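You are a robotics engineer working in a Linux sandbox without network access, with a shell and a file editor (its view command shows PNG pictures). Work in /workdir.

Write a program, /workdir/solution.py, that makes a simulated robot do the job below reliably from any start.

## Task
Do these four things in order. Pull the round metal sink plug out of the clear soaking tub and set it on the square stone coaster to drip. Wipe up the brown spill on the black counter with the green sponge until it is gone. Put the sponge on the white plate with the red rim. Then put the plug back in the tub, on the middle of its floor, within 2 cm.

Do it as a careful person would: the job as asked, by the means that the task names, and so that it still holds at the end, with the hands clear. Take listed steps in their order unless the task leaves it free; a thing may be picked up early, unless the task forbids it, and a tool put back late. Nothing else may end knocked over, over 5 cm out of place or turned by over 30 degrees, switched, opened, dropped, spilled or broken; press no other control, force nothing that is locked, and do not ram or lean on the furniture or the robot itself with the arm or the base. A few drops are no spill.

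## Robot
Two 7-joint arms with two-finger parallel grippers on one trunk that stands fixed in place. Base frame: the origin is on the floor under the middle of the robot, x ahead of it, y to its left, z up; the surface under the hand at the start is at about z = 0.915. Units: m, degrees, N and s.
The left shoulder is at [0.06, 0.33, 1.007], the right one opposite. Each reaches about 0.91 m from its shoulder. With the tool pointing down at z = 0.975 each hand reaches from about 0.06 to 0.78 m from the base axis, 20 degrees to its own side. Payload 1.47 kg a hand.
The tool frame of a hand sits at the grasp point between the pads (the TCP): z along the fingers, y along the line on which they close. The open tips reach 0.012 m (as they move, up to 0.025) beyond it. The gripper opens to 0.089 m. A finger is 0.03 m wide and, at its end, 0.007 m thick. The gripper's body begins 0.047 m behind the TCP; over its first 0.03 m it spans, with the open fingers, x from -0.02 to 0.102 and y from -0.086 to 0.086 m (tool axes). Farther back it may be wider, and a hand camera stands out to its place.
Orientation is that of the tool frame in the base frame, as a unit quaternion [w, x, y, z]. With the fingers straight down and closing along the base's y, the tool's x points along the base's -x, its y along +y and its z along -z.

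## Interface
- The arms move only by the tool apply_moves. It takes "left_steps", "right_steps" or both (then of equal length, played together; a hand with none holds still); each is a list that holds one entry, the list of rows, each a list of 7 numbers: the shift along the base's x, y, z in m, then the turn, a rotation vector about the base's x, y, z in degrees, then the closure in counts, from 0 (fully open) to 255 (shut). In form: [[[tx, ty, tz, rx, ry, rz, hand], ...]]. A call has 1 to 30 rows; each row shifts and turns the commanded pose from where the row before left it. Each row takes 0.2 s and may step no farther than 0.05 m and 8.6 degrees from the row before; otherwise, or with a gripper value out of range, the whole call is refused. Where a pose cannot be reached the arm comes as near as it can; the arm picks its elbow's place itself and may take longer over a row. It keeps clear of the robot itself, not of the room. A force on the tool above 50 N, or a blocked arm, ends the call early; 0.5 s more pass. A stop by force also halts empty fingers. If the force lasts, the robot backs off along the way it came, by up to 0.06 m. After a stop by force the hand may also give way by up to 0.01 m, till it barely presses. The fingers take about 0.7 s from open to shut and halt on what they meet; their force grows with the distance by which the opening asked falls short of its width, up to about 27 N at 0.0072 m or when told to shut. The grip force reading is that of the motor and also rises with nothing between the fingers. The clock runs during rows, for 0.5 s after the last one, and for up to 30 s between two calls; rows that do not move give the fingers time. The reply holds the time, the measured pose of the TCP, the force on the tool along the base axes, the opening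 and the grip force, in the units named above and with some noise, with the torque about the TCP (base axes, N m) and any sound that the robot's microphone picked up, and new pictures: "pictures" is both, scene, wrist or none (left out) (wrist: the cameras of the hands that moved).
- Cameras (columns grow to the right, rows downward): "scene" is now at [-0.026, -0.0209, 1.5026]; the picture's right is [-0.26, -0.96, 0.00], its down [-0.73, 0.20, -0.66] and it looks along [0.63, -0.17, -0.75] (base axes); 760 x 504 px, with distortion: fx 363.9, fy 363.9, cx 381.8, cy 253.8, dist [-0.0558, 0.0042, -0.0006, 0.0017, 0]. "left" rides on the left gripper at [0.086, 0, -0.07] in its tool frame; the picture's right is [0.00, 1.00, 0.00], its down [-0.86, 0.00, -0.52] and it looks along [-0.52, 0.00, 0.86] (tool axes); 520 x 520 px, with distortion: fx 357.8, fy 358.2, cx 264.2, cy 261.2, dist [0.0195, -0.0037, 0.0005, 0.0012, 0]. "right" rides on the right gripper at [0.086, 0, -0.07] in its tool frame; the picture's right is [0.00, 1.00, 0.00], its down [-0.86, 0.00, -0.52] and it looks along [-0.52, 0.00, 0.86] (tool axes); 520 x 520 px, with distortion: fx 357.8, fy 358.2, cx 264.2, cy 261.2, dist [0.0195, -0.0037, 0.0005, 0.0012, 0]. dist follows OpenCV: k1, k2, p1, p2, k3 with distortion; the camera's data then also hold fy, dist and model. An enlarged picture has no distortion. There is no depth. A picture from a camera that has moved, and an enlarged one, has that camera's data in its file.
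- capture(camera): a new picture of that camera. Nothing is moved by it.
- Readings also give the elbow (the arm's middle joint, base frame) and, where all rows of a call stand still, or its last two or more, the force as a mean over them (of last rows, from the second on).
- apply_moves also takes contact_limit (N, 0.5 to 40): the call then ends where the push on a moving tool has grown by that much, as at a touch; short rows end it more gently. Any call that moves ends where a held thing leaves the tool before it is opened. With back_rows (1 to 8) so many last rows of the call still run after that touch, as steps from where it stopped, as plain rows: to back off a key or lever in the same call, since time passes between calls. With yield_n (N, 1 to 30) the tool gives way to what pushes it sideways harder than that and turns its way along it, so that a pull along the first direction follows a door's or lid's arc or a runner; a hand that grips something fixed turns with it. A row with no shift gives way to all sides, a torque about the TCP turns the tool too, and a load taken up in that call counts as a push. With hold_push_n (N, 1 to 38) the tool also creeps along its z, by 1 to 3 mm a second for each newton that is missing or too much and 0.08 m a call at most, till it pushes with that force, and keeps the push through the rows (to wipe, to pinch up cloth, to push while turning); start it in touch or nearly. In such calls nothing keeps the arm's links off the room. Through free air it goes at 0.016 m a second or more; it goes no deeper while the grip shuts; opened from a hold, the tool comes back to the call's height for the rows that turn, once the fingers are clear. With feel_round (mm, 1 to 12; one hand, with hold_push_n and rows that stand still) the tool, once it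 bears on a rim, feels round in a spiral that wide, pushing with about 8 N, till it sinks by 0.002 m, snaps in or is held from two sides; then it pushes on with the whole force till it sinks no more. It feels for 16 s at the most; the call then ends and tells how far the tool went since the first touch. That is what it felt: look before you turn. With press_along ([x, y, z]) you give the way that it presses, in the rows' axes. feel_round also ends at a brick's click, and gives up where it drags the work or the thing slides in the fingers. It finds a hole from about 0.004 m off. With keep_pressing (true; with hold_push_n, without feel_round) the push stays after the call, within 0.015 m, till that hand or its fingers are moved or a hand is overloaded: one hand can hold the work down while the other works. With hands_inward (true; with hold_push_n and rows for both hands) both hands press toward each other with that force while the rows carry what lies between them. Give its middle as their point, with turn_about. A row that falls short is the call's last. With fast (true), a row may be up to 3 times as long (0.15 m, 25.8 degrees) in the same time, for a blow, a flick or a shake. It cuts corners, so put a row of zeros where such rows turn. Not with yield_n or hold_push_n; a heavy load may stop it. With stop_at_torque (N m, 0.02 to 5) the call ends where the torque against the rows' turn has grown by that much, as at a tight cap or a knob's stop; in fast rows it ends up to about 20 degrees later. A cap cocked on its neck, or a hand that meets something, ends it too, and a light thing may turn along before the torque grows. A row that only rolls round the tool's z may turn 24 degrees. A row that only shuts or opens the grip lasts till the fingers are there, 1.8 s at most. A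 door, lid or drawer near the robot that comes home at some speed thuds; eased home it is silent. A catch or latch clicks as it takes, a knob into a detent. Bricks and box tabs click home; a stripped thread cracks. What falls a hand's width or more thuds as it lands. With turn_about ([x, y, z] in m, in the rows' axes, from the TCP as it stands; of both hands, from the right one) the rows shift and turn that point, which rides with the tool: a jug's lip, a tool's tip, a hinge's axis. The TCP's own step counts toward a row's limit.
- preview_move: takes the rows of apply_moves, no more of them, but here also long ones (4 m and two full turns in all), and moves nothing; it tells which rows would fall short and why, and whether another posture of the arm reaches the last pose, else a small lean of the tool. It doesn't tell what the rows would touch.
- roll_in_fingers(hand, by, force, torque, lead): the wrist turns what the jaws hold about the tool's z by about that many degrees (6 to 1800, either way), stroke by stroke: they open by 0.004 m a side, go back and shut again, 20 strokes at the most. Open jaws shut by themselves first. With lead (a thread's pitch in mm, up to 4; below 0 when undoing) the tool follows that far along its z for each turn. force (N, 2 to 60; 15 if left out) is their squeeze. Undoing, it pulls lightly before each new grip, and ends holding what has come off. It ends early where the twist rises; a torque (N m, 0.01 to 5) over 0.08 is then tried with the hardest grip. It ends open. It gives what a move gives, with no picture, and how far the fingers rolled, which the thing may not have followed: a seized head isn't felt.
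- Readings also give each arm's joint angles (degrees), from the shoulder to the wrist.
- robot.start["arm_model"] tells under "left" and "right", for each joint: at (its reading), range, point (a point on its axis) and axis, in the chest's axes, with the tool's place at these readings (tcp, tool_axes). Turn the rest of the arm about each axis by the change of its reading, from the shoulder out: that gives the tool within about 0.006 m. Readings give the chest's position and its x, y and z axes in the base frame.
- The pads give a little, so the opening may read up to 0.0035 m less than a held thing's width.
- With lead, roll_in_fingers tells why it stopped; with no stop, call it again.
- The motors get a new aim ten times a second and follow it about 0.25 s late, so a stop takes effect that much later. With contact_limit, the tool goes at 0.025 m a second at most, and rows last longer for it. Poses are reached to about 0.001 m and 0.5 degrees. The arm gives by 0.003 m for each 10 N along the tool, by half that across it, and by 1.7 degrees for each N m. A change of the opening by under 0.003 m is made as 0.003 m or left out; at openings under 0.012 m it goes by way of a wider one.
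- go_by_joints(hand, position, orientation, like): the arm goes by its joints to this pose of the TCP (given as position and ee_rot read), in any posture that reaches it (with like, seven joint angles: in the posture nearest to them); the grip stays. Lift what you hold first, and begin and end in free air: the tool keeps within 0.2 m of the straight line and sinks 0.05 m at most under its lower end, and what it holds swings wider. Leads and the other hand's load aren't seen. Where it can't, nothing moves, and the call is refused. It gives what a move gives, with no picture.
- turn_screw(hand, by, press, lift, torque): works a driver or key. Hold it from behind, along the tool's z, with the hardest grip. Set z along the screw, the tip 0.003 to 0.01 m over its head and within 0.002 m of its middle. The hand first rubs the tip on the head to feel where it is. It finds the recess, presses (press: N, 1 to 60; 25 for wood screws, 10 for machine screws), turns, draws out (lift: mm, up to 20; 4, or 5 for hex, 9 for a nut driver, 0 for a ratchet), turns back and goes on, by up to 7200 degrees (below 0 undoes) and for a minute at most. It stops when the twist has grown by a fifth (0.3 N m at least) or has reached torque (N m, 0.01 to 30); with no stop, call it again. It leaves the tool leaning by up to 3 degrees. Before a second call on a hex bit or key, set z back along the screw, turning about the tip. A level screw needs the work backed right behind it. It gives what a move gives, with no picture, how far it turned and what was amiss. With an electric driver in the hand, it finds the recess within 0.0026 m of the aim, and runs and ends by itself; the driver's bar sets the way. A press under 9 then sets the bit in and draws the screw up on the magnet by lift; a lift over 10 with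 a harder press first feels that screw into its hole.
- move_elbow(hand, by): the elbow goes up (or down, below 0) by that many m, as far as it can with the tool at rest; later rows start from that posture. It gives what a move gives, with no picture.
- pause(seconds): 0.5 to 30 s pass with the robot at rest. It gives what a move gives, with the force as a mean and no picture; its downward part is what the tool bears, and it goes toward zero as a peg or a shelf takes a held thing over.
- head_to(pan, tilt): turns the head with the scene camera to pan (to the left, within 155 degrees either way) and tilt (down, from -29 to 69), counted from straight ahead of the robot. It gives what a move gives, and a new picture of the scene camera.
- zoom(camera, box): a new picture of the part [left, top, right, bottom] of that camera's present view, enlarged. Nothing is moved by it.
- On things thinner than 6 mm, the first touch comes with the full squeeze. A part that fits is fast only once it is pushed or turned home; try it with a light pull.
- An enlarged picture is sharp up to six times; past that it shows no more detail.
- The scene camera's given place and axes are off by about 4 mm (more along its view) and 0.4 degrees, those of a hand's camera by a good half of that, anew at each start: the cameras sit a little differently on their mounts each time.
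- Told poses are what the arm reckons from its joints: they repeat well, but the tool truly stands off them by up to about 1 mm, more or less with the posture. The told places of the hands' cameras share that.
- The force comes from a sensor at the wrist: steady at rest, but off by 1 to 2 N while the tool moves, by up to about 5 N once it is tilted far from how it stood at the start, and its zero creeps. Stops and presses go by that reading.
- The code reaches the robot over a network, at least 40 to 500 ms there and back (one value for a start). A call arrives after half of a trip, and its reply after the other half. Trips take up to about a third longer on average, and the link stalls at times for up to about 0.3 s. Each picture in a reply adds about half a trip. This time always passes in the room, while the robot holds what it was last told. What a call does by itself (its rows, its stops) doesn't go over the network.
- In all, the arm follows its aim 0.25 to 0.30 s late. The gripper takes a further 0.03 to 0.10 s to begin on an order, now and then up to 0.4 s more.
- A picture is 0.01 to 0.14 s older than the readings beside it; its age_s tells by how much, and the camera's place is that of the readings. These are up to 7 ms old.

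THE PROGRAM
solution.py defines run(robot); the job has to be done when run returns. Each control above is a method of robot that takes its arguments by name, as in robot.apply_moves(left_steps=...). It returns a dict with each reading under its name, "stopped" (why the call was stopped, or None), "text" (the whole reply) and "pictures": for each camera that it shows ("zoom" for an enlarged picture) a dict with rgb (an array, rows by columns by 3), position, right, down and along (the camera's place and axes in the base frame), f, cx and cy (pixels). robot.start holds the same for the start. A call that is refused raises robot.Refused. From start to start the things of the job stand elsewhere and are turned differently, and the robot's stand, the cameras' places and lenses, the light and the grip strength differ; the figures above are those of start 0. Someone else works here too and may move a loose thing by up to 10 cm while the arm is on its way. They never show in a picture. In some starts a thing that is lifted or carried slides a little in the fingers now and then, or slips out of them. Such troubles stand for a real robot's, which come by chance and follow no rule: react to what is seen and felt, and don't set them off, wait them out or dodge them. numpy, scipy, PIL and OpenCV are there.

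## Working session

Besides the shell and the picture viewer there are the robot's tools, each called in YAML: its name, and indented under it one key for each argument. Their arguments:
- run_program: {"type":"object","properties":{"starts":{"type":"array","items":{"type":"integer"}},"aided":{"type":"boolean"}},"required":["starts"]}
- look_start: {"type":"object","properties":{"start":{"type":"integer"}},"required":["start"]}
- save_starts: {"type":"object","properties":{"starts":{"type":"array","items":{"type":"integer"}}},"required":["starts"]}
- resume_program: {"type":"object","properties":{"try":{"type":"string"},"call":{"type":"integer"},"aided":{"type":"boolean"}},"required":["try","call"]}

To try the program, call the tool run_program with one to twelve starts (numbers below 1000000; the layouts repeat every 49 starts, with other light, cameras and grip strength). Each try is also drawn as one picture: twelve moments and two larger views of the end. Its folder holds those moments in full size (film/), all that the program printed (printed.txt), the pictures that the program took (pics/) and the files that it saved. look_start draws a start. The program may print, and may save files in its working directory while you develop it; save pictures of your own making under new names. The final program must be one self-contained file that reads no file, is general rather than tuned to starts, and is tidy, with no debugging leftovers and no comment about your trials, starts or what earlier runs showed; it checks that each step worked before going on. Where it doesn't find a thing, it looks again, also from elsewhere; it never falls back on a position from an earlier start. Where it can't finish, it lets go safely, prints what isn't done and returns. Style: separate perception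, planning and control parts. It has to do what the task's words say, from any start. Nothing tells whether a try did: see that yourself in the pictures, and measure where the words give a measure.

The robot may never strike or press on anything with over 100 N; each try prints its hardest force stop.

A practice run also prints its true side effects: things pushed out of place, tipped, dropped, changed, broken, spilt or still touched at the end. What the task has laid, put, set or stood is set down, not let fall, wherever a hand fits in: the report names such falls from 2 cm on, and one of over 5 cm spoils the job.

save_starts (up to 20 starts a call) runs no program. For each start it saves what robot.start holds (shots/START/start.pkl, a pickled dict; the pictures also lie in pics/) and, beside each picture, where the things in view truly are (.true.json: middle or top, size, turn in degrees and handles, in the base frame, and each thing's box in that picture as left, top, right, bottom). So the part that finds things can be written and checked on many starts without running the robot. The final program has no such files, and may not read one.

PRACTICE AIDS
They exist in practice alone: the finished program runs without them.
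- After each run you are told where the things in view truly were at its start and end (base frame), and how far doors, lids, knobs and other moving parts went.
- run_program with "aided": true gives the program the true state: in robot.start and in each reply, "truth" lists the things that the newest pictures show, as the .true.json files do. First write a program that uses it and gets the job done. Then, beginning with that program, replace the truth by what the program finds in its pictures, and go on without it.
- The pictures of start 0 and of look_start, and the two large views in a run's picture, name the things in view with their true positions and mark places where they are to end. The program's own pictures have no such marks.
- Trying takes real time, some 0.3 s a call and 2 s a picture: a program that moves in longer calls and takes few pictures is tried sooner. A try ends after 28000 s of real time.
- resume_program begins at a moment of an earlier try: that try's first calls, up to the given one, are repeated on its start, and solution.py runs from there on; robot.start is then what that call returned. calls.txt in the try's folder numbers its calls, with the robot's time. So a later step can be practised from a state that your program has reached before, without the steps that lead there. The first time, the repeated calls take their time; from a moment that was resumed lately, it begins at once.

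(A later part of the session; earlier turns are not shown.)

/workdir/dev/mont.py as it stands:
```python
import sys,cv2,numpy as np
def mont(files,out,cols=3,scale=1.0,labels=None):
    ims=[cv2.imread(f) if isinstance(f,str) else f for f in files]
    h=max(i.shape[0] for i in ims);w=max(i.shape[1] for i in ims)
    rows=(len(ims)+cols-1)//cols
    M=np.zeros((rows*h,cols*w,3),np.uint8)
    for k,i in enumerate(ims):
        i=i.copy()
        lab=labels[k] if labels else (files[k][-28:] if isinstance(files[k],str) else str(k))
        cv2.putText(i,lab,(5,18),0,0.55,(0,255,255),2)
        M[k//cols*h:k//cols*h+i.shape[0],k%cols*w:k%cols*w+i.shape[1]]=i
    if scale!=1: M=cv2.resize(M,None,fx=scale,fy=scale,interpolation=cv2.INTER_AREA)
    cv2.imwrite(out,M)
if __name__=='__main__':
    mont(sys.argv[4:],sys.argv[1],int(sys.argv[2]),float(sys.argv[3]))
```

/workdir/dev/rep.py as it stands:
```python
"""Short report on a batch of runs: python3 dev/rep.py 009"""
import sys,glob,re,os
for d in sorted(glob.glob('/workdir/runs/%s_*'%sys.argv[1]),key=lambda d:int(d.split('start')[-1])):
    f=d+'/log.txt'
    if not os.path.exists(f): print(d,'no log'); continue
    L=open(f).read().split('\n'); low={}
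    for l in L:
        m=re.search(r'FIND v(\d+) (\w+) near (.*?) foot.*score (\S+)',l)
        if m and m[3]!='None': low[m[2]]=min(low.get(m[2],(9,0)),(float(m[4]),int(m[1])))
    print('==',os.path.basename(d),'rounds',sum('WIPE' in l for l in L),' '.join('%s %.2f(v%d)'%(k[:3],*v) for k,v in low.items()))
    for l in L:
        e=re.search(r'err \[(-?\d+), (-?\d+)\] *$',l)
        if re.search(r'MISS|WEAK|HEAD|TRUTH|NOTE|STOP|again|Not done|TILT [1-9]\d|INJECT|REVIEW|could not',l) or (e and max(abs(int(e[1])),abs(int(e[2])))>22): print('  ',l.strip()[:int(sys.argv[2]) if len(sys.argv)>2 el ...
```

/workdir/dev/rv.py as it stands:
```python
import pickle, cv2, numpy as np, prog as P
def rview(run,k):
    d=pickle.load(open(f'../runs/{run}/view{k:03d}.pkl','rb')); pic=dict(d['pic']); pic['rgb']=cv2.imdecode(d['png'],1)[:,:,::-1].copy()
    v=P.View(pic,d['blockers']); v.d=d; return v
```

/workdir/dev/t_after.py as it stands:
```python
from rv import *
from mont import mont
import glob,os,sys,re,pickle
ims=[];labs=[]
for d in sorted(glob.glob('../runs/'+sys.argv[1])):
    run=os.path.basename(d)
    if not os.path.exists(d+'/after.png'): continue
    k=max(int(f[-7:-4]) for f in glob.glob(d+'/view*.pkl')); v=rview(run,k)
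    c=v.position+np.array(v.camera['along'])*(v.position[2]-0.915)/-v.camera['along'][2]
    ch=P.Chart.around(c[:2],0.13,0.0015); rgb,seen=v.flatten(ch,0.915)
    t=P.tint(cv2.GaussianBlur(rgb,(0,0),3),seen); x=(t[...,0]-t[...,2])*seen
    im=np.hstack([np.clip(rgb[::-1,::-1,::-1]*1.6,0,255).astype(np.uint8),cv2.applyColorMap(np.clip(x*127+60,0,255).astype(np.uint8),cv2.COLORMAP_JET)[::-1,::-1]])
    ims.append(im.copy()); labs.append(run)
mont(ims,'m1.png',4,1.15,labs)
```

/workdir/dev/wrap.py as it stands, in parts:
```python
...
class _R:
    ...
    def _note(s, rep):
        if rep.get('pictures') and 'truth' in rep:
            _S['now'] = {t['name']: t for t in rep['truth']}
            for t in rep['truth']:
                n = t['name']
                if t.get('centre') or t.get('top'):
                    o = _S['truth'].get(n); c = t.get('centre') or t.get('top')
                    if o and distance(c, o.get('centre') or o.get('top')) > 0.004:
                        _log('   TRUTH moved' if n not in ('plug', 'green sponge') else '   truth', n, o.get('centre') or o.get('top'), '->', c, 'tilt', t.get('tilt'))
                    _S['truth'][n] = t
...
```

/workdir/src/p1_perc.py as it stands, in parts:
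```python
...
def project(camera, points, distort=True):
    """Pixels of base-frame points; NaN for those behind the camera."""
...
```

```bash
cd /workdir/dev; python3 rep.py 011 200; python3 t_after.py '011_*'
```

```text
== 011_start6 rounds 2 tub 0.45(v26) plu 0.51(v7) coa 0.83(v12) pla 0.76(v23) spo 0.93(v23)
   TRUTH moved pecan in its shell [0.545, -0.435, 0.931] -> [0.545, -0.467, 0.931] tilt 0
   TRUTH moved pecan in its shell [0.545, -0.467, 0.931] -> [0.545, -0.435, 0.931] tilt 0
   TRUTH moved pecan in its shell [0.545, -0.435, 0.931] -> [0.545, -0.467, 0.931] tilt 0
   TRUTH moved pecan in its shell [0.545, -0.467, 0.931] -> [0.545, -0.435, 0.931] tilt 0
   TRUTH moved pecan in its shell [0.545, -0.435, 0.931] -> [0.545, -0.467, 0.931] tilt 0
   TRUTH moved pecan in its shell [0.545, -0.467, 0.931] -> [0.545, -0.499, 0.931] tilt 0
   TRUTH moved pecan in its shell [0.545, -0.499, 0.931] -> [0.545, -0.531, 0.931] tilt 0
   TRUTH moved pecan in its shell [0.545, -0.531, 0.931] -> [0.545, -0.563, 0.931] tilt 0
   TRUTH moved pecan in its shell [0.545, -0.563, 0.931] -> [0.545, -0.595, 0.931] tilt 0
   TRUTH moved orange half [0.635, -0.455, 0.939] -> [0.635, -0.543, 0.939] tilt 0
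   TRUTH moved pecan in its shell [0.545, -0.595, 0.931] -> [0.545, -0.435, 0.931] tilt 0
   TRUTH moved pecan in its shell [0.545, -0.435, 0.931] -> [0.545, -0.467, 0.931] tilt 0
   TRUTH moved pecan in its shell [0.545, -0.467, 0.931] -> [0.545, -0.499, 0.931] tilt 0
   TRUTH moved pecan in its shell [0.545, -0.499, 0.931] -> [0.545, -0.531, 0.931] tilt 0
   TRUTH moved orange half [0.635, -0.543, 0.939] -> [0.635, -0.455, 0.939] tilt 0
   TRUTH moved pecan in its shell [0.545, -0.531, 0.931] -> [0.545, -0.563, 0.931] tilt 0
   TRUTH moved pecan in its shell [0.545, -0.563, 0.931] -> [0.545, -0.595, 0.931] tilt 0
   TRUTH moved orange half [0.635, -0.455, 0.939] -> [0.635, -0.543, 0.939] tilt 0
   TRUTH moved pecan in its shell [0.545, -0.595, 0.931] -> [0.545, -0.435, 0.931] tilt 0
   TRUTH moved pecan in its shell [0.545, -0.435, 0.931] -> [0.545, -0.467, 0.931] tilt 0
   TRUTH moved pecan in its shell [0.545, -0.467, 0.931] -> [0.545, -0.435, 0.931] tilt 0
   TRUTH moved orange half [0.635, -0.543, 0.939] -> [0.635, -0.455, 0.939] tilt 0
   HEAD [[0.002, 0.005, 0.0], [-0.002, 0.004, 0.0], [0.001, 0.004, 0.0], [0.001, 0.007, 0.0], [-0.001, 0.008, 0.0]]
== 011_start7 rounds 3 tub 0.50(v2) plu 0.59(v4) coa 0.86(v6) pla 0.85(v21) spo 0.90(v9)
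   TRUTH moved pecan in its shell [0.545, -0.385, 0.931] -> [0.545, -0.417, 0.931] tilt 0
   TRUTH moved pecan in its shell [0.545, -0.417, 0.931] -> [0.545, -0.385, 0.931] tilt 0
   REVIEW v5 coaster [0.245 0.082] -> [0.26  0.082]
   REVIEW v5 plate [ 0.276 -0.179] -> [ 0.29  -0.178]
   TRUTH moved pecan in its shell [0.545, -0.385, 0.931] -> [0.545, -0.417, 0.931] tilt 0
   TRUTH moved pecan in its shell [0.545, -0.417, 0.931] -> [0.545, -0.449, 0.931] tilt 0
   TRUTH moved pecan in its shell [0.545, -0.449, 0.931] -> [0.545, -0.481, 0.931] tilt 0
   TRUTH moved pecan in its shell [0.545, -0.481, 0.931] -> [0.545, -0.513, 0.931] tilt 0
   TRUTH moved pecan in its shell [0.545, -0.513, 0.931] -> [0.545, -0.385, 0.931] tilt 0
   TRUTH moved pecan in its shell [0.545, -0.385, 0.931] -> [0.545, -0.417, 0.931] tilt 0
   TRUTH moved pecan in its shell [0.545, -0.417, 0.931] -> [0.545, -0.449, 0.931] tilt 0
   TRUTH moved pecan in its shell [0.545, -0.449, 0.931] -> [0.545, -0.481, 0.931] tilt 0
   TRUTH moved pecan in its shell [0.545, -0.481, 0.931] -> [0.545, -0.385, 0.931] tilt 0
   REVIEW v28 tub [0.418 0.022] -> [0.404 0.022]
   HEAD [[-0.016, -0.001, 0.0], [-0.003, -0.0, 0.0], [-0.0, -0.002, 0.0], [-0.005, 0.001, 0.0], [0.003, 0.005, 0.0]]
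== 011_start11 rounds 2 tub 0.56(v2) plu 0.56(v7) coa 0.87(v6) pla 0.79(v19) spo 0.94(v9)
   TRUTH moved pecan in its shell [0.545, -0.435, 0.931] -> [0.545, -0.467, 0.931] tilt 0
   TRUTH moved pecan in its shell [0.545, -0.467, 0.931] -> [0.545, -0.435, 0.931] tilt 0
   TRUTH moved pecan in its shell [0.545, -0.435, 0.931] -> [0.545, -0.467, 0.931] tilt 0
   TRUTH moved pecan in its shell [0.545, -0.467, 0.931] -> [0.545, -0.499, 0.931] tilt 0
   TRUTH moved pecan in its shell [0.545, -0.499, 0.931] -> [0.545, -0.531, 0.931] tilt 0
   TRUTH moved pecan in its shell [0.545, -0.531, 0.931] -> [0.545, -0.563, 0.931] tilt 0
   TRUTH moved pecan in its shell [0.545, -0.563, 0.931] -> [0.545, -0.595, 0.931] tilt 0
   TRUTH moved pecan in its shell [0.545, -0.595, 0.931] -> [0.545, -0.627, 0.931] tilt 0
   TRUTH moved pecan in its shell [0.545, -0.627, 0.931] -> [0.545, -0.435, 0.931] tilt 0
   TRUTH moved pecan in its shell [0.545, -0.435, 0.931] -> [0.545, -0.467, 0.931] tilt 0
   TRUTH moved pecan in its shell [0.545, -0.467, 0.931] -> [0.545, -0.499, 0.931] tilt 0
   TRUTH moved pecan in its shell [0.545, -0.499, 0.931] -> [0.545, -0.531, 0.931] tilt 0
   TRUTH moved pecan in its shell [0.545, -0.531, 0.931] -> [0.545, -0.563, 0.931] tilt 0
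   TRUTH moved pecan in its shell [0.545, -0.563, 0.931] -> [0.545, -0.595, 0.931] tilt 0
   TRUTH moved pecan in its shell [0.545, -0.595, 0.931] -> [0.545, -0.627, 0.931] tilt 0
   TRUTH moved pecan in its shell [0.545, -0.627, 0.931] -> [0.545, -0.435, 0.931] tilt 0
   HEAD [[-0.007, -0.004, 0.0], [0.003, -0.006, 0.0], [0.004, -0.005, 0.0], [-0.006, -0.004, 0.0], [0.005, -0.005, 0.0]]
== 011_start12 rounds 2 tub 0.46(v12) plu 0.57(v2) coa 0.86(v12) pla 0.73(v23) spo 0.91(v9)
   TRUTH moved pecan in its shell [0.595, -0.385, 0.931] -> [0.595, -0.417, 0.931] tilt 0
   TRUTH moved pecan in its shell [0.595, -0.417, 0.931] -> [0.595, -0.385, 0.931] tilt 0
   TRUTH moved pecan in its shell [0.595, -0.385, 0.931] -> [0.595, -0.417, 0.931] tilt 0
   TRUTH moved pecan in its shell [0.595, -0.417, 0.931] -> [0.595, -0.385, 0.931] tilt 0
   TRUTH moved pecan in its shell [0.595, -0.385, 0.931] -> [0.595, -0.417, 0.931] tilt 0
   TRUTH moved pecan in its shell [0.595, -0.417, 0.931] -> [0.595, -0.449, 0.931] tilt 0
   TRUTH moved pecan in its shell [0.595, -0.449, 0.931] -> [0.595, -0.481, 0.931] tilt 0
   TRUTH moved pecan in its shell [0.595, -0.481, 0.931] -> [0.595, -0.513, 0.931] tilt 0
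   TRUTH moved pecan in its shell [0.595, -0.513, 0.931] -> [0.595, -0.545, 0.931] tilt 0
   TRUTH moved pecan in its shell [0.595, -0.545, 0.931] -> [0.595, -0.385, 0.931] tilt 0
   TRUTH moved pecan in its shell [0.595, -0.385, 0.931] -> [0.595, -0.417, 0.931] tilt 0
   TRUTH moved pecan in its shell [0.595, -0.417, 0.931] -> [0.595, -0.449, 0.931] tilt 0
   TRUTH moved pecan in its shell [0.595, -0.449, 0.931] -> [0.595, -0.481, 0.931] tilt 0
   TRUTH moved pecan in its shell [0.595, -0.481, 0.931] -> [0.595, -0.513, 0.931] tilt 0
   TRUTH moved pecan in its shell [0.595, -0.513, 0.931] -> [0.595, -0.385, 0.931] tilt 0
   TRUTH moved pecan in its shell [0.595, -0.385, 0.931] -> [0.595, -0.417, 0.931] tilt 0
   TRUTH moved pecan in its shell [0.595, -0.417, 0.931] -> [0.595, -0.385, 0.931] tilt 0
   HEAD [[-0.002, -0.011, 0.0], [0.003, 0.001, 0.0], [0.005, 0.004, 0.0], [0.001, 0.004, 0.0], [0.005, 0.004, 0.0]]
== 011_start13 rounds 2 tub 0.43(v26) plu 0.46(v27) coa 0.85(v6) pla 0.76(v23) spo 0.89(v11)
   TRUTH moved pecan in its shell [0.595, -0.435, 0.931] -> [0.595, -0.467, 0.931] tilt 0
   TRUTH moved pecan in its shell [0.595, -0.467, 0.931] -> [0.595, -0.435, 0.931] tilt 0
   TRUTH moved pecan in its shell [0.595, -0.435, 0.931] -> [0.595, -0.467, 0.931] tilt 0
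   TRUTH moved pecan in its shell [0.595, -0.467, 0.931] -> [0.595, -0.499, 0.931] tilt 0
   TRUTH moved pecan in its shell [0.595, -0.499, 0.931] -> [0.595, -0.531, 0.931] tilt 0
   TRUTH moved pecan in its shell [0.595, -0.531, 0.931] -> [0.595, -0.563, 0.931] tilt 0
   TRUTH moved pecan in its shell [0.595, -0.563, 0.931] -> [0.595, -0.595, 0.931] tilt 0
   TRUTH moved pecan in its shell [0.595, -0.595, 0.931] -> [0.595, -0.627, 0.931] tilt 0
   TRUTH moved pecan in its shell [0.595, -0.627, 0.931] -> [0.595, -0.435, 0.931] tilt 0
   TRUTH moved pecan in its shell [0.595, -0.435, 0.931] -> [0.595, -0.467, 0.931] tilt 0
   TRUTH moved pecan in its shell [0.595, -0.467, 0.931] -> [0.595, -0.499, 0.931] tilt 0
   TRUTH moved pecan in its shell [0.595, -0.499, 0.931] -> [0.595, -0.531, 0.931] tilt 0
   TRUTH moved pecan in its shell [0.595, -0.531, 0.931] -> [0.595, -0.563, 0.931] tilt 0
   TRUTH moved pecan in its shell [0.595, -0.563, 0.931] -> [0.595, -0.595, 0.931] tilt 0
   TRUTH moved pecan in its shell [0.595, -0.595, 0.931] -> [0.595, -0.435, 0.931] tilt 0
   HEAD [[0.004, -0.004, 0.0], [-0.003, -0.002, 0.0], [0.003, -0.004, 0.0], [-0.002, -0.001, 0.0], [-0.002, 0.001, 0.0]]
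== 011_start15 rounds 6 tub 0.42(v41) plu 0.57(v2) coa 0.91(v8) pla 0.69(v37) spo 0.86(v14)
   FIND v1 sponge near None foot 0.915 -> [0.803, 0.291] yaw 90 score 0.61 err [23, 11]
   REVIEW v7 coaster [0.346 0.248] -> [0.331 0.253]
   TRUTH moved pecan in its shell [0.645, -0.335, 0.931] -> [0.645, -0.367, 0.931] tilt 0
   TRUTH moved pecan in its shell [0.645, -0.367, 0.931] -> [0.645, -0.399, 0.931] tilt 0
   TRUTH moved pecan in its shell [0.645, -0.399, 0.931] -> [0.645, -0.431, 0.931] tilt 0
   TRUTH moved pecan in its shell [0.645, -0.431, 0.931] -> [0.645, -0.463, 0.931] tilt 0
   TRUTH moved pecan in its shell [0.645, -0.463, 0.931] -> [0.645, -0.495, 0.931] tilt 0
   TRUTH moved pecan in its shell [0.645, -0.495, 0.931] -> [0.645, -0.335, 0.931] tilt 0
   TRUTH moved pecan in its shell [0.645, -0.335, 0.931] -> [0.645, -0.367, 0.931] tilt 0
   TRUTH moved pecan in its shell [0.645, -0.367, 0.931] -> [0.645, -0.399, 0.931] tilt 0
   TRUTH moved pecan in its shell [0.645, -0.399, 0.931] -> [0.645, -0.431, 0.931] tilt 0
   TRUTH moved pecan in its shell [0.645, -0.431, 0.931] -> [0.645, -0.463, 0.931] tilt 0
   TRUTH moved pecan in its shell [0.645, -0.463, 0.931] -> [0.645, -0.335, 0.931] tilt 0
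   FIND v40 tub near [0.529, 0.07] foot 0.915 -> [0.504, 0.071] yaw 90 score 0.44 err [-27, 1]
   FIND v41 tub near [0.529, 0.07] foot 0.915 -> [0.503, 0.07] yaw 90 score 0.42 err [-28, 0]
   HEAD [[0.014, -0.004, 0.0], [0.006, 0.003, 0.0], [0.011, 0.005, 0.0], [0.011, -0.001, 0.0]]
== 011_start16 rounds 2 tub 0.68(v2) plu 0.56(v22) coa 0.88(v12) pla 0.72(v23) spo 0.86(v9)
   TRUTH moved pecan in its shell [0.595, -0.385, 0.931] -> [0.595, -0.417, 0.931] tilt 0
   TRUTH moved pecan in its shell [0.595, -0.417, 0.931] -> [0.595, -0.385, 0.931] tilt 0
   TRUTH moved pecan in its shell [0.595, -0.385, 0.931] -> [0.595, -0.417, 0.931] tilt 0
   TRUTH moved pecan in its shell [0.595, -0.417, 0.931] -> [0.595, -0.385, 0.931] tilt 0
   TRUTH moved pecan in its shell [0.595, -0.385, 0.931] -> [0.595, -0.417, 0.931] tilt 0
   TRUTH moved pecan in its shell [0.595, -0.417, 0.931] -> [0.595, -0.449, 0.931] tilt 0
   TRUTH moved pecan in its shell [0.595, -0.449, 0.931] -> [0.595, -0.481, 0.931] tilt 0
   TRUTH moved pecan in its shell [0.595, -0.481, 0.931] -> [0.595, -0.385, 0.931] tilt 0
   TRUTH moved pecan in its shell [0.595, -0.385, 0.931] -> [0.595, -0.417, 0.931] tilt 0
   TRUTH moved pecan in its shell [0.595, -0.417, 0.931] -> [0.595, -0.449, 0.931] tilt 0
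   TRUTH moved pecan in its shell [0.595, -0.449, 0.931] -> [0.595, -0.385, 0.931] tilt 0
   HEAD [[0.001, 0.005, 0.0], [-0.008, 0.009, 0.0], [-0.003, 0.01, 0.0], [-0.005, 0.011, 0.0], [-0.002, 0.005, 0.0]]
== 011_start19 rounds 3 tub 0.59(v20) plu 0.53(v26) coa 0.86(v14) pla 0.78(v23) spo 0.74(v13)
   TRUTH moved pecan in its shell [0.545, -0.385, 0.931] -> [0.545, -0.417, 0.931] tilt 0
   TRUTH moved pecan in its shell [0.545, -0.417, 0.931] -> [0.545, -0.385, 0.931] tilt 0
   TRUTH moved pecan in its shell [0.545, -0.385, 0.931] -> [0.545, -0.417, 0.931] tilt 0
   TRUTH moved pecan in its shell [0.545, -0.417, 0.931] -> [0.545, -0.385, 0.931] tilt 0
   TRUTH moved pecan in its shell [0.545, -0.385, 0.931] -> [0.545, -0.417, 0.931] tilt 0
   TRUTH moved pecan in its shell [0.545, -0.417, 0.931] -> [0.545, -0.449, 0.931] tilt 0
   TRUTH moved pecan in its shell [0.545, -0.449, 0.931] -> [0.545, -0.481, 0.931] tilt 0
   TRUTH moved pecan in its shell [0.545, -0.481, 0.931] -> [0.545, -0.513, 0.931] tilt 0
   TRUTH moved pecan in its shell [0.545, -0.513, 0.931] -> [0.545, -0.545, 0.931] tilt 0
   TRUTH moved orange half [0.635, -0.405, 0.939] -> [0.635, -0.493, 0.939] tilt 0
   TRUTH moved pecan in its shell [0.545, -0.545, 0.931] -> [0.545, -0.385, 0.931] tilt 0
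   TRUTH moved pecan in its shell [0.545, -0.385, 0.931] -> [0.545, -0.417, 0.931] tilt 0
   TRUTH moved pecan in its shell [0.545, -0.417, 0.931] -> [0.545, -0.449, 0.931] tilt 0
   TRUTH moved pecan in its shell [0.545, -0.449, 0.931] -> [0.545, -0.481, 0.931] tilt 0
   TRUTH moved orange half [0.635, -0.493, 0.939] -> [0.635, -0.405, 0.939] tilt 0
   TRUTH moved pecan in its shell [0.545, -0.481, 0.931] -> [0.545, -0.513, 0.931] tilt 0
   TRUTH moved pecan in its shell [0.545, -0.513, 0.931] -> [0.545, -0.545, 0.931] tilt 0
   TRUTH moved orange half [0.635, -0.405, 0.939] -> [0.635, -0.493, 0.939] tilt 0
   TRUTH moved pecan in its shell [0.545, -0.545, 0.931] -> [0.545, -0.385, 0.931] tilt 0
   TRUTH moved orange half [0.635, -0.493, 0.939] -> [0.635, -0.405, 0.939] tilt 0
   HEAD [[-0.002, -0.005, 0.0], [-0.006, -0.005, 0.0], [-0.011, -0.004, 0.0], [-0.007, -0.001, 0.0]]
== 011_start20 rounds 2 tub 0.58(v15) plu 0.51(v30) coa 0.78(v17) pla 0.81(v26) spo 0.95(v9)
   TRUTH moved pecan in its shell [0.645, -0.435, 0.931] -> [0.645, -0.467, 0.931] tilt 0
   TRUTH moved pecan in its shell [0.645, -0.467, 0.931] -> [0.645, -0.435, 0.931] tilt 0
   TRUTH moved pecan in its shell [0.645, -0.435, 0.931] -> [0.645, -0.467, 0.931] tilt 0
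   TRUTH moved pecan in its shell [0.645, -0.467, 0.931] -> [0.645, -0.499, 0.931] tilt 0
   TRUTH moved pecan in its shell [0.645, -0.499, 0.931] -> [0.645, -0.531, 0.931] tilt 0
   TRUTH moved pecan in its shell [0.645, -0.531, 0.931] -> [0.645, -0.563, 0.931] tilt 0
   TRUTH moved pecan in its shell [0.645, -0.563, 0.931] -> [0.645, -0.595, 0.931] tilt 0
   TRUTH moved pecan in its shell [0.645, -0.595, 0.931] -> [0.645, -0.435, 0.931] tilt 0
   TRUTH moved pecan in its shell [0.645, -0.435, 0.931] -> [0.645, -0.467, 0.931] tilt 0
   TRUTH moved pecan in its shell [0.645, -0.467, 0.931] -> [0.645, -0.499, 0.931] tilt 0
   TRUTH moved pecan in its shell [0.645, -0.499, 0.931] -> [0.645, -0.531, 0.931] tilt 0
   TRUTH moved pecan in its shell [0.645, -0.531, 0.931] -> [0.645, -0.563, 0.931] tilt 0
   TRUTH moved pecan in its shell [0.645, -0.563, 0.931] -> [0.645, -0.595, 0.931] tilt 0
   TRUTH moved pecan in its shell [0.645, -0.595, 0.931] -> [0.645, -0.435, 0.931] tilt 0
   HEAD [[0.005, 0.002, 0.0], [-0.002, 0.004, 0.0], [0.002, 0.007, 0.0], [0.015, 0.007, 0.0], [0.001, 0.005, 0.0]]
== 011_start21 rounds 3 tub 0.54(v16) plu 0.53(v2) coa 0.81(v12) pla 0.71(v25) spo 0.89(v11)
   TRUTH moved pecan in its shell [0.595, -0.335, 0.931] -> [0.595, -0.367, 0.931] tilt 0
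   TRUTH moved pecan in its shell [0.595, -0.367, 0.931] -> [0.595, -0.335, 0.931] tilt 0
   TRUTH moved pecan in its shell [0.595, -0.335, 0.931] -> [0.595, -0.367, 0.931] tilt 0
   REVIEW v5 coaster [0.479 0.095] -> [0.466 0.098]
   REVIEW v5 plate [ 0.394 -0.174] -> [ 0.381 -0.171]
   TRUTH moved pecan in its shell [0.595, -0.367, 0.931] -> [0.595, -0.335, 0.931] tilt 0
   TRUTH moved pecan in its shell [0.595, -0.335, 0.931] -> [0.595, -0.367, 0.931] tilt 0
   TRUTH moved pecan in its shell [0.595, -0.367, 0.931] -> [0.595, -0.399, 0.931] tilt 0
   TRUTH moved pecan in its shell [0.595, -0.399, 0.931] -> [0.595, -0.431, 0.931] tilt 0
   TRUTH moved pecan in its shell [0.595, -0.431, 0.931] -> [0.595, -0.463, 0.931] tilt 0
   TRUTH moved pecan in its shell [0.595, -0.463, 0.931] -> [0.595, -0.495, 0.931] tilt 0
   TRUTH moved orange half [0.685, -0.355, 0.939] -> [0.685, -0.443, 0.939] tilt 0
   TRUTH moved pecan in its shell [0.595, -0.495, 0.931] -> [0.595, -0.335, 0.931] tilt 0
   TRUTH moved pecan in its shell [0.595, -0.335, 0.931] -> [0.595, -0.367, 0.931] tilt 0
   TRUTH moved pecan in its shell [0.595, -0.367, 0.931] -> [0.595, -0.399, 0.931] tilt 0
   TRUTH moved pecan in its shell [0.595, -0.399, 0.931] -> [0.595, -0.431, 0.931] tilt 0
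   TRUTH moved orange half [0.685, -0.443, 0.939] -> [0.685, -0.355, 0.939] tilt 0
   TRUTH moved pecan in its shell [0.595, -0.431, 0.931] -> [0.595, -0.463, 0.931] tilt 0
   TRUTH moved pecan in its shell [0.595, -0.463, 0.931] -> [0.595, -0.495, 0.931] tilt 0
   TRUTH moved orange half [0.685, -0.355, 0.939] -> [0.685, -0.443, 0.939] tilt 0
   TRUTH moved pecan in its shell [0.595, -0.495, 0.931] -> [0.595, -0.335, 0.931] tilt 0
   TRUTH moved orange half [0.685, -0.443, 0.939] -> [0.685, -0.355, 0.939] tilt 0
   TRUTH moved pecan in its shell [0.595, -0.335, 0.931] -> [0.595, -0.367, 0.931] tilt 0
   TRUTH moved pecan in its shell [0.595, -0.367, 0.931] -> [0.595, -0.335, 0.931] tilt 0
   HEAD [[0.013, -0.004, 0.0], [0.004, -0.003, 0.0], [0.01, -0.002, 0.0], [0.003, 0.002, 0.0], [0.006, -0.001, 0.0]]
== 011_start28 rounds 3 tub 0.58(v2) plu 0.53(v24) coa 0.82(v6) pla 0.77(v25) spo 0.94(v9)
   TRUTH moved pecan in its shell [0.545, -0.335, 0.931] -> [0.545, -0.367, 0.931] tilt 0
   TRUTH moved pecan in its shell [0.545, -0.367, 0.931] -> [0.545, -0.399, 0.931] tilt 0
   TRUTH moved pecan in its shell [0.545, -0.399, 0.931] -> [0.545, -0.431, 0.931] tilt 0
   TRUTH moved pecan in its shell [0.545, -0.431, 0.931] -> [0.545, -0.463, 0.931] tilt 0
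   TRUTH moved pecan in its shell [0.545, -0.463, 0.931] -> [0.545, -0.335, 0.931] tilt 0
   TRUTH moved pecan in its shell [0.545, -0.335, 0.931] -> [0.545, -0.367, 0.931] tilt 0
   TRUTH moved pecan in its shell [0.545, -0.367, 0.931] -> [0.545, -0.399, 0.931] tilt 0
   TRUTH moved pecan in its shell [0.545, -0.399, 0.931] -> [0.545, -0.431, 0.931] tilt 0
   TRUTH moved pecan in its shell [0.545, -0.431, 0.931] -> [0.545, -0.335, 0.931] tilt 0
   REVIEW v28 tub [0.405 0.07 ] -> [0.391 0.07 ]
   HEAD [[-0.007, -0.004, 0.0], [0.006, -0.003, 0.0], [0.011, 0.002, 0.0], [0.019, 0.004, 0.0], [0.007, -0.002, 0.0]]
== 011_start29 rounds 3 tub 0.37(v34) plu 0.55(v34) coa 0.84(v21) pla 0.70(v30) spo 0.90(v14)
   FIND v1 tub near None foot 0.915 -> [0.519, 0.077] yaw 90 score 0.38 err [4, 7] MISS
   FIND v2 tub near None foot 0.915 -> [0.519, 0.077] yaw 90 score 0.37 err [4, 7] MISS
   TRUTH moved pecan in its shell [0.645, -0.335, 0.931] -> [0.645, -0.367, 0.931] tilt 0
   TRUTH moved pecan in its shell [0.645, -0.367, 0.931] -> [0.645, -0.399, 0.931] tilt 0
   TRUTH moved pecan in its shell [0.645, -0.399, 0.931] -> [0.645, -0.431, 0.931] tilt 0
   TRUTH moved pecan in its shell [0.645, -0.431, 0.931] -> [0.645, -0.463, 0.931] tilt 0
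   TRUTH moved pecan in its shell [0.645, -0.463, 0.931] -> [0.645, -0.335, 0.931] tilt 0
   TRUTH moved pecan in its shell [0.645, -0.335, 0.931] -> [0.645, -0.367, 0.931] tilt 0
   TRUTH moved pecan in its shell [0.645, -0.367, 0.931] -> [0.645, -0.399, 0.931] tilt 0
   TRUTH moved pecan in its shell [0.645, -0.399, 0.931] -> [0.645, -0.431, 0.931] tilt 0
   TRUTH moved pecan in its shell [0.645, -0.431, 0.931] -> [0.645, -0.335, 0.931] tilt 0
   FIND v34 tub near [0.514, 0.072] foot 0.915 -> [0.519, 0.069] yaw 90 score 0.37 err [4, -1] WEAK
   HEAD [[-0.003, 0.004, 0.0], [0.0, 0.008, 0.0], [-0.002, 0.01, 0.0], [0.002, 0.004, 0.0]]
```

View /workdir/dev/m1.png

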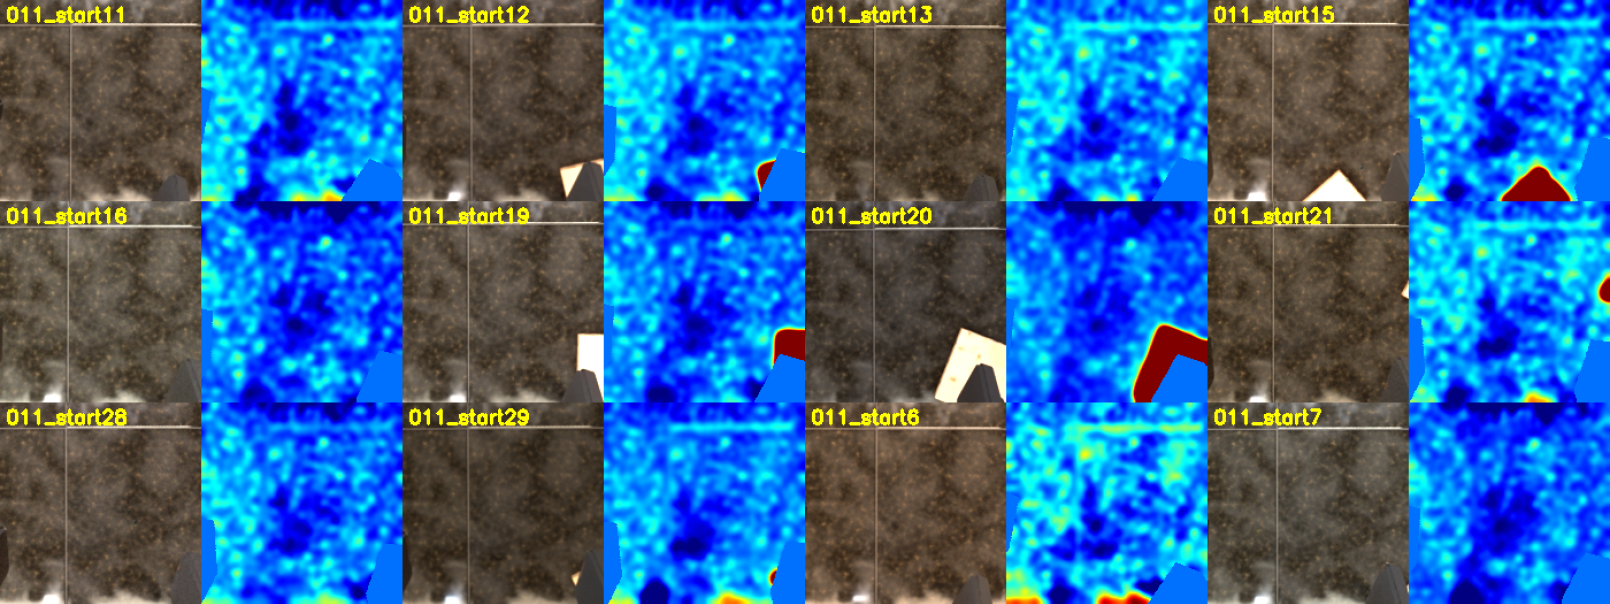

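```bash
cd /workdir/dev; sed -i "s/                if t.get('centre') or t.get('top'):/                if (t.get('centre') or t.get('top')) and not n.startswith(('pecan in', 'orange')):/" wrap.py; sed -i "s/    for l in L:\n        e=/XX/" rep.py; sed -i "s/        if re.search(r'MISS/        if 'pecan in' in l or 'orange h' in l: continue\n        if re.search(r'MISS/" rep.py; grep -E "MESS|WIPE" ../runs/011_start15/log.txt; tail -12 ../runs/011_start15/log.txt | cut -c1-160; python3 mont.py m2.png 4 1.0 ../runs/011_start15/mess?.png
cat > t_tub.py <<'E'
from rv import *
from mont import mont
import sys
ims=[];labs=[]
for a in sys.argv[1:]:
    run,k=a.split(':'); v=rview(run,int(k)); T=v.d['truth']['soak tub']; c=np.array(T['top'][:2])
    Tc=v.d['truth']['travertine coaster']
    px=P.project(v.camera,np.array([*c,0.94])); s=v.camera['f']/0.8*0.14
    x0,y0=int(px[0]-s),int(px[1]-s); z=400/(2*s)
    im=cv2.warpAffine(v.rgb,np.array([[z,0,-x0*z],[0,z,-y0*z]]),(400,400),flags=cv2.INTER_CUBIC); im=np.clip(im[:,:,::-1]*1.3,0,255).astype(np.uint8).copy(); raw=im.copy()
    for h,size,col in ((0.059,(0.108,0.138),(0,0,255)),(0.023,(0.104,0.134),(0,255,0)),(0.0,(0.106,0.136),(0,255,255))):
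        pts=np.array([(1,1),(1,-1),(-1,-1),(-1,1)])*size/2+c
        q=(P.project(v.camera,np.column_stack([pts,np.full(4,0.915+h)]))-[x0,y0])*z
        cv2.polylines(im,[q.round().astype(np.int32)],True,col,1)
    ims+= [raw,im]; labs+=[a[4:],'']
mont(ims,'m1.png',4,1.0,labs)
E
python3 t_tub.py 011_start15:41 011_start29:34 011_start28:29 011_start13:27 011_start16:2 011_start7:29
```

```text
   MESS v19 round 0 predicted 1.0000 puddles 1761 dirt 1.000 cells 3780
   WIPE facing 24 length 1.21 left 0.093  (0.2s)
   MESS v21 round 1 predicted 0.0932 puddles 4 dirt 1.000 cells 2343
   WIPE facing -26 length 1.18 left 0.014  (0.2s)
   MESS v23 round 2 predicted 0.0141 puddles 0 dirt 0.027 cells 338
   WIPE facing -76 length 1.01 left 0.008  (0.3s)
   MESS v25 round 3 predicted 0.0075 puddles 0 dirt 0.033 cells 52
   WIPE facing 74 length 0.06 left 0.011  (0.4s)
   MESS v27 round 4 predicted 0.0107 puddles 0 dirt 0.034 cells 60
   WIPE facing 74 length 0.06 left 0.011  (0.2s)
   MESS v29 round 5 predicted 0.0111 puddles 0 dirt 0.033 cells 58
   WIPE facing 74 length 0.06 left 0.011  (0.2s)
   MESS v31 round 6 predicted 0.0109 puddles 0 dirt 0.034 cells 60
   FIND v45 tub near [0.528, 0.071] foot 0.915 -> [0.528, 0.07] yaw 90 score 0.81 err [-3, 0] 
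  #139 t308 l n1  p[0.5274, 0.0695, 1.0322] F[0.4, -0.1, -0.6] w0.0205 ff27.7 q4 92 q7 2 el[0.16, 0.29, 1.28] 
  #140 t314 l n30 {'contact_limit': 3.0} p[0.5276, 0.0699, 0.9526] F[0.4, 0.2, 0.4] w0.0205 ff28.1 q4 103 q7 2 el[0.17, 0.28, 1.28] touch
  #141 t316 l n2  p[0.5276, 0.0699, 0.9527] F[0.5, 0.0, 0.3] w0.0400 ff0.0 q4 103 q7 2 el[0.17, 0.28, 1.28] 
  #142 t318 l n6  p[0.5272, 0.0705, 1.0622] F[0.7, -0.2, -0.3] w0.0400 ff0.0 q4 87 q7 2 el[0.16, 0.29, 1.28] 
   FIND v46 tub near [0.528, 0.07] foot 0.915 -> [0.527, 0.07] yaw 90 score 0.89 err [-4, 0] 
   FIND v46 plug near [0.527, 0.07] foot 0.919 -> [0.527, 0.071] yaw 0 score 0.76 err [-3, 2] 
Done: checking the result.
  #144 t323 l n18  p[0.1988, 0.579, 1.2306] F[0.4, -0.2, -0.1] w0.0400 ff0.1 q4 97 q7 -36 el[-0.08, 0.35, 1.27] 
   HEAD [[0.014, -0.004, 0.0], [0.006, 0.003, 0.0], [0.011, 0.005, 0.0], [0.011, -0.001, 0.0]]
  #145 t327 l n13  p[0.4814, 0.2835, 1.0955] F[0.7, -0.1, 0.2] w0.0890 ff0.1 q4 132 q7 -0 el[-0.04, 0.34, 1.29] 
  #147 t331 l n12  p[0.2004, 0.5799, 1.2302] F[0.4, -0.1, 0.0] w0.0890 ff0.1 q4 97 q7 -36 el[-0.08, 0.35, 1.27] 
```

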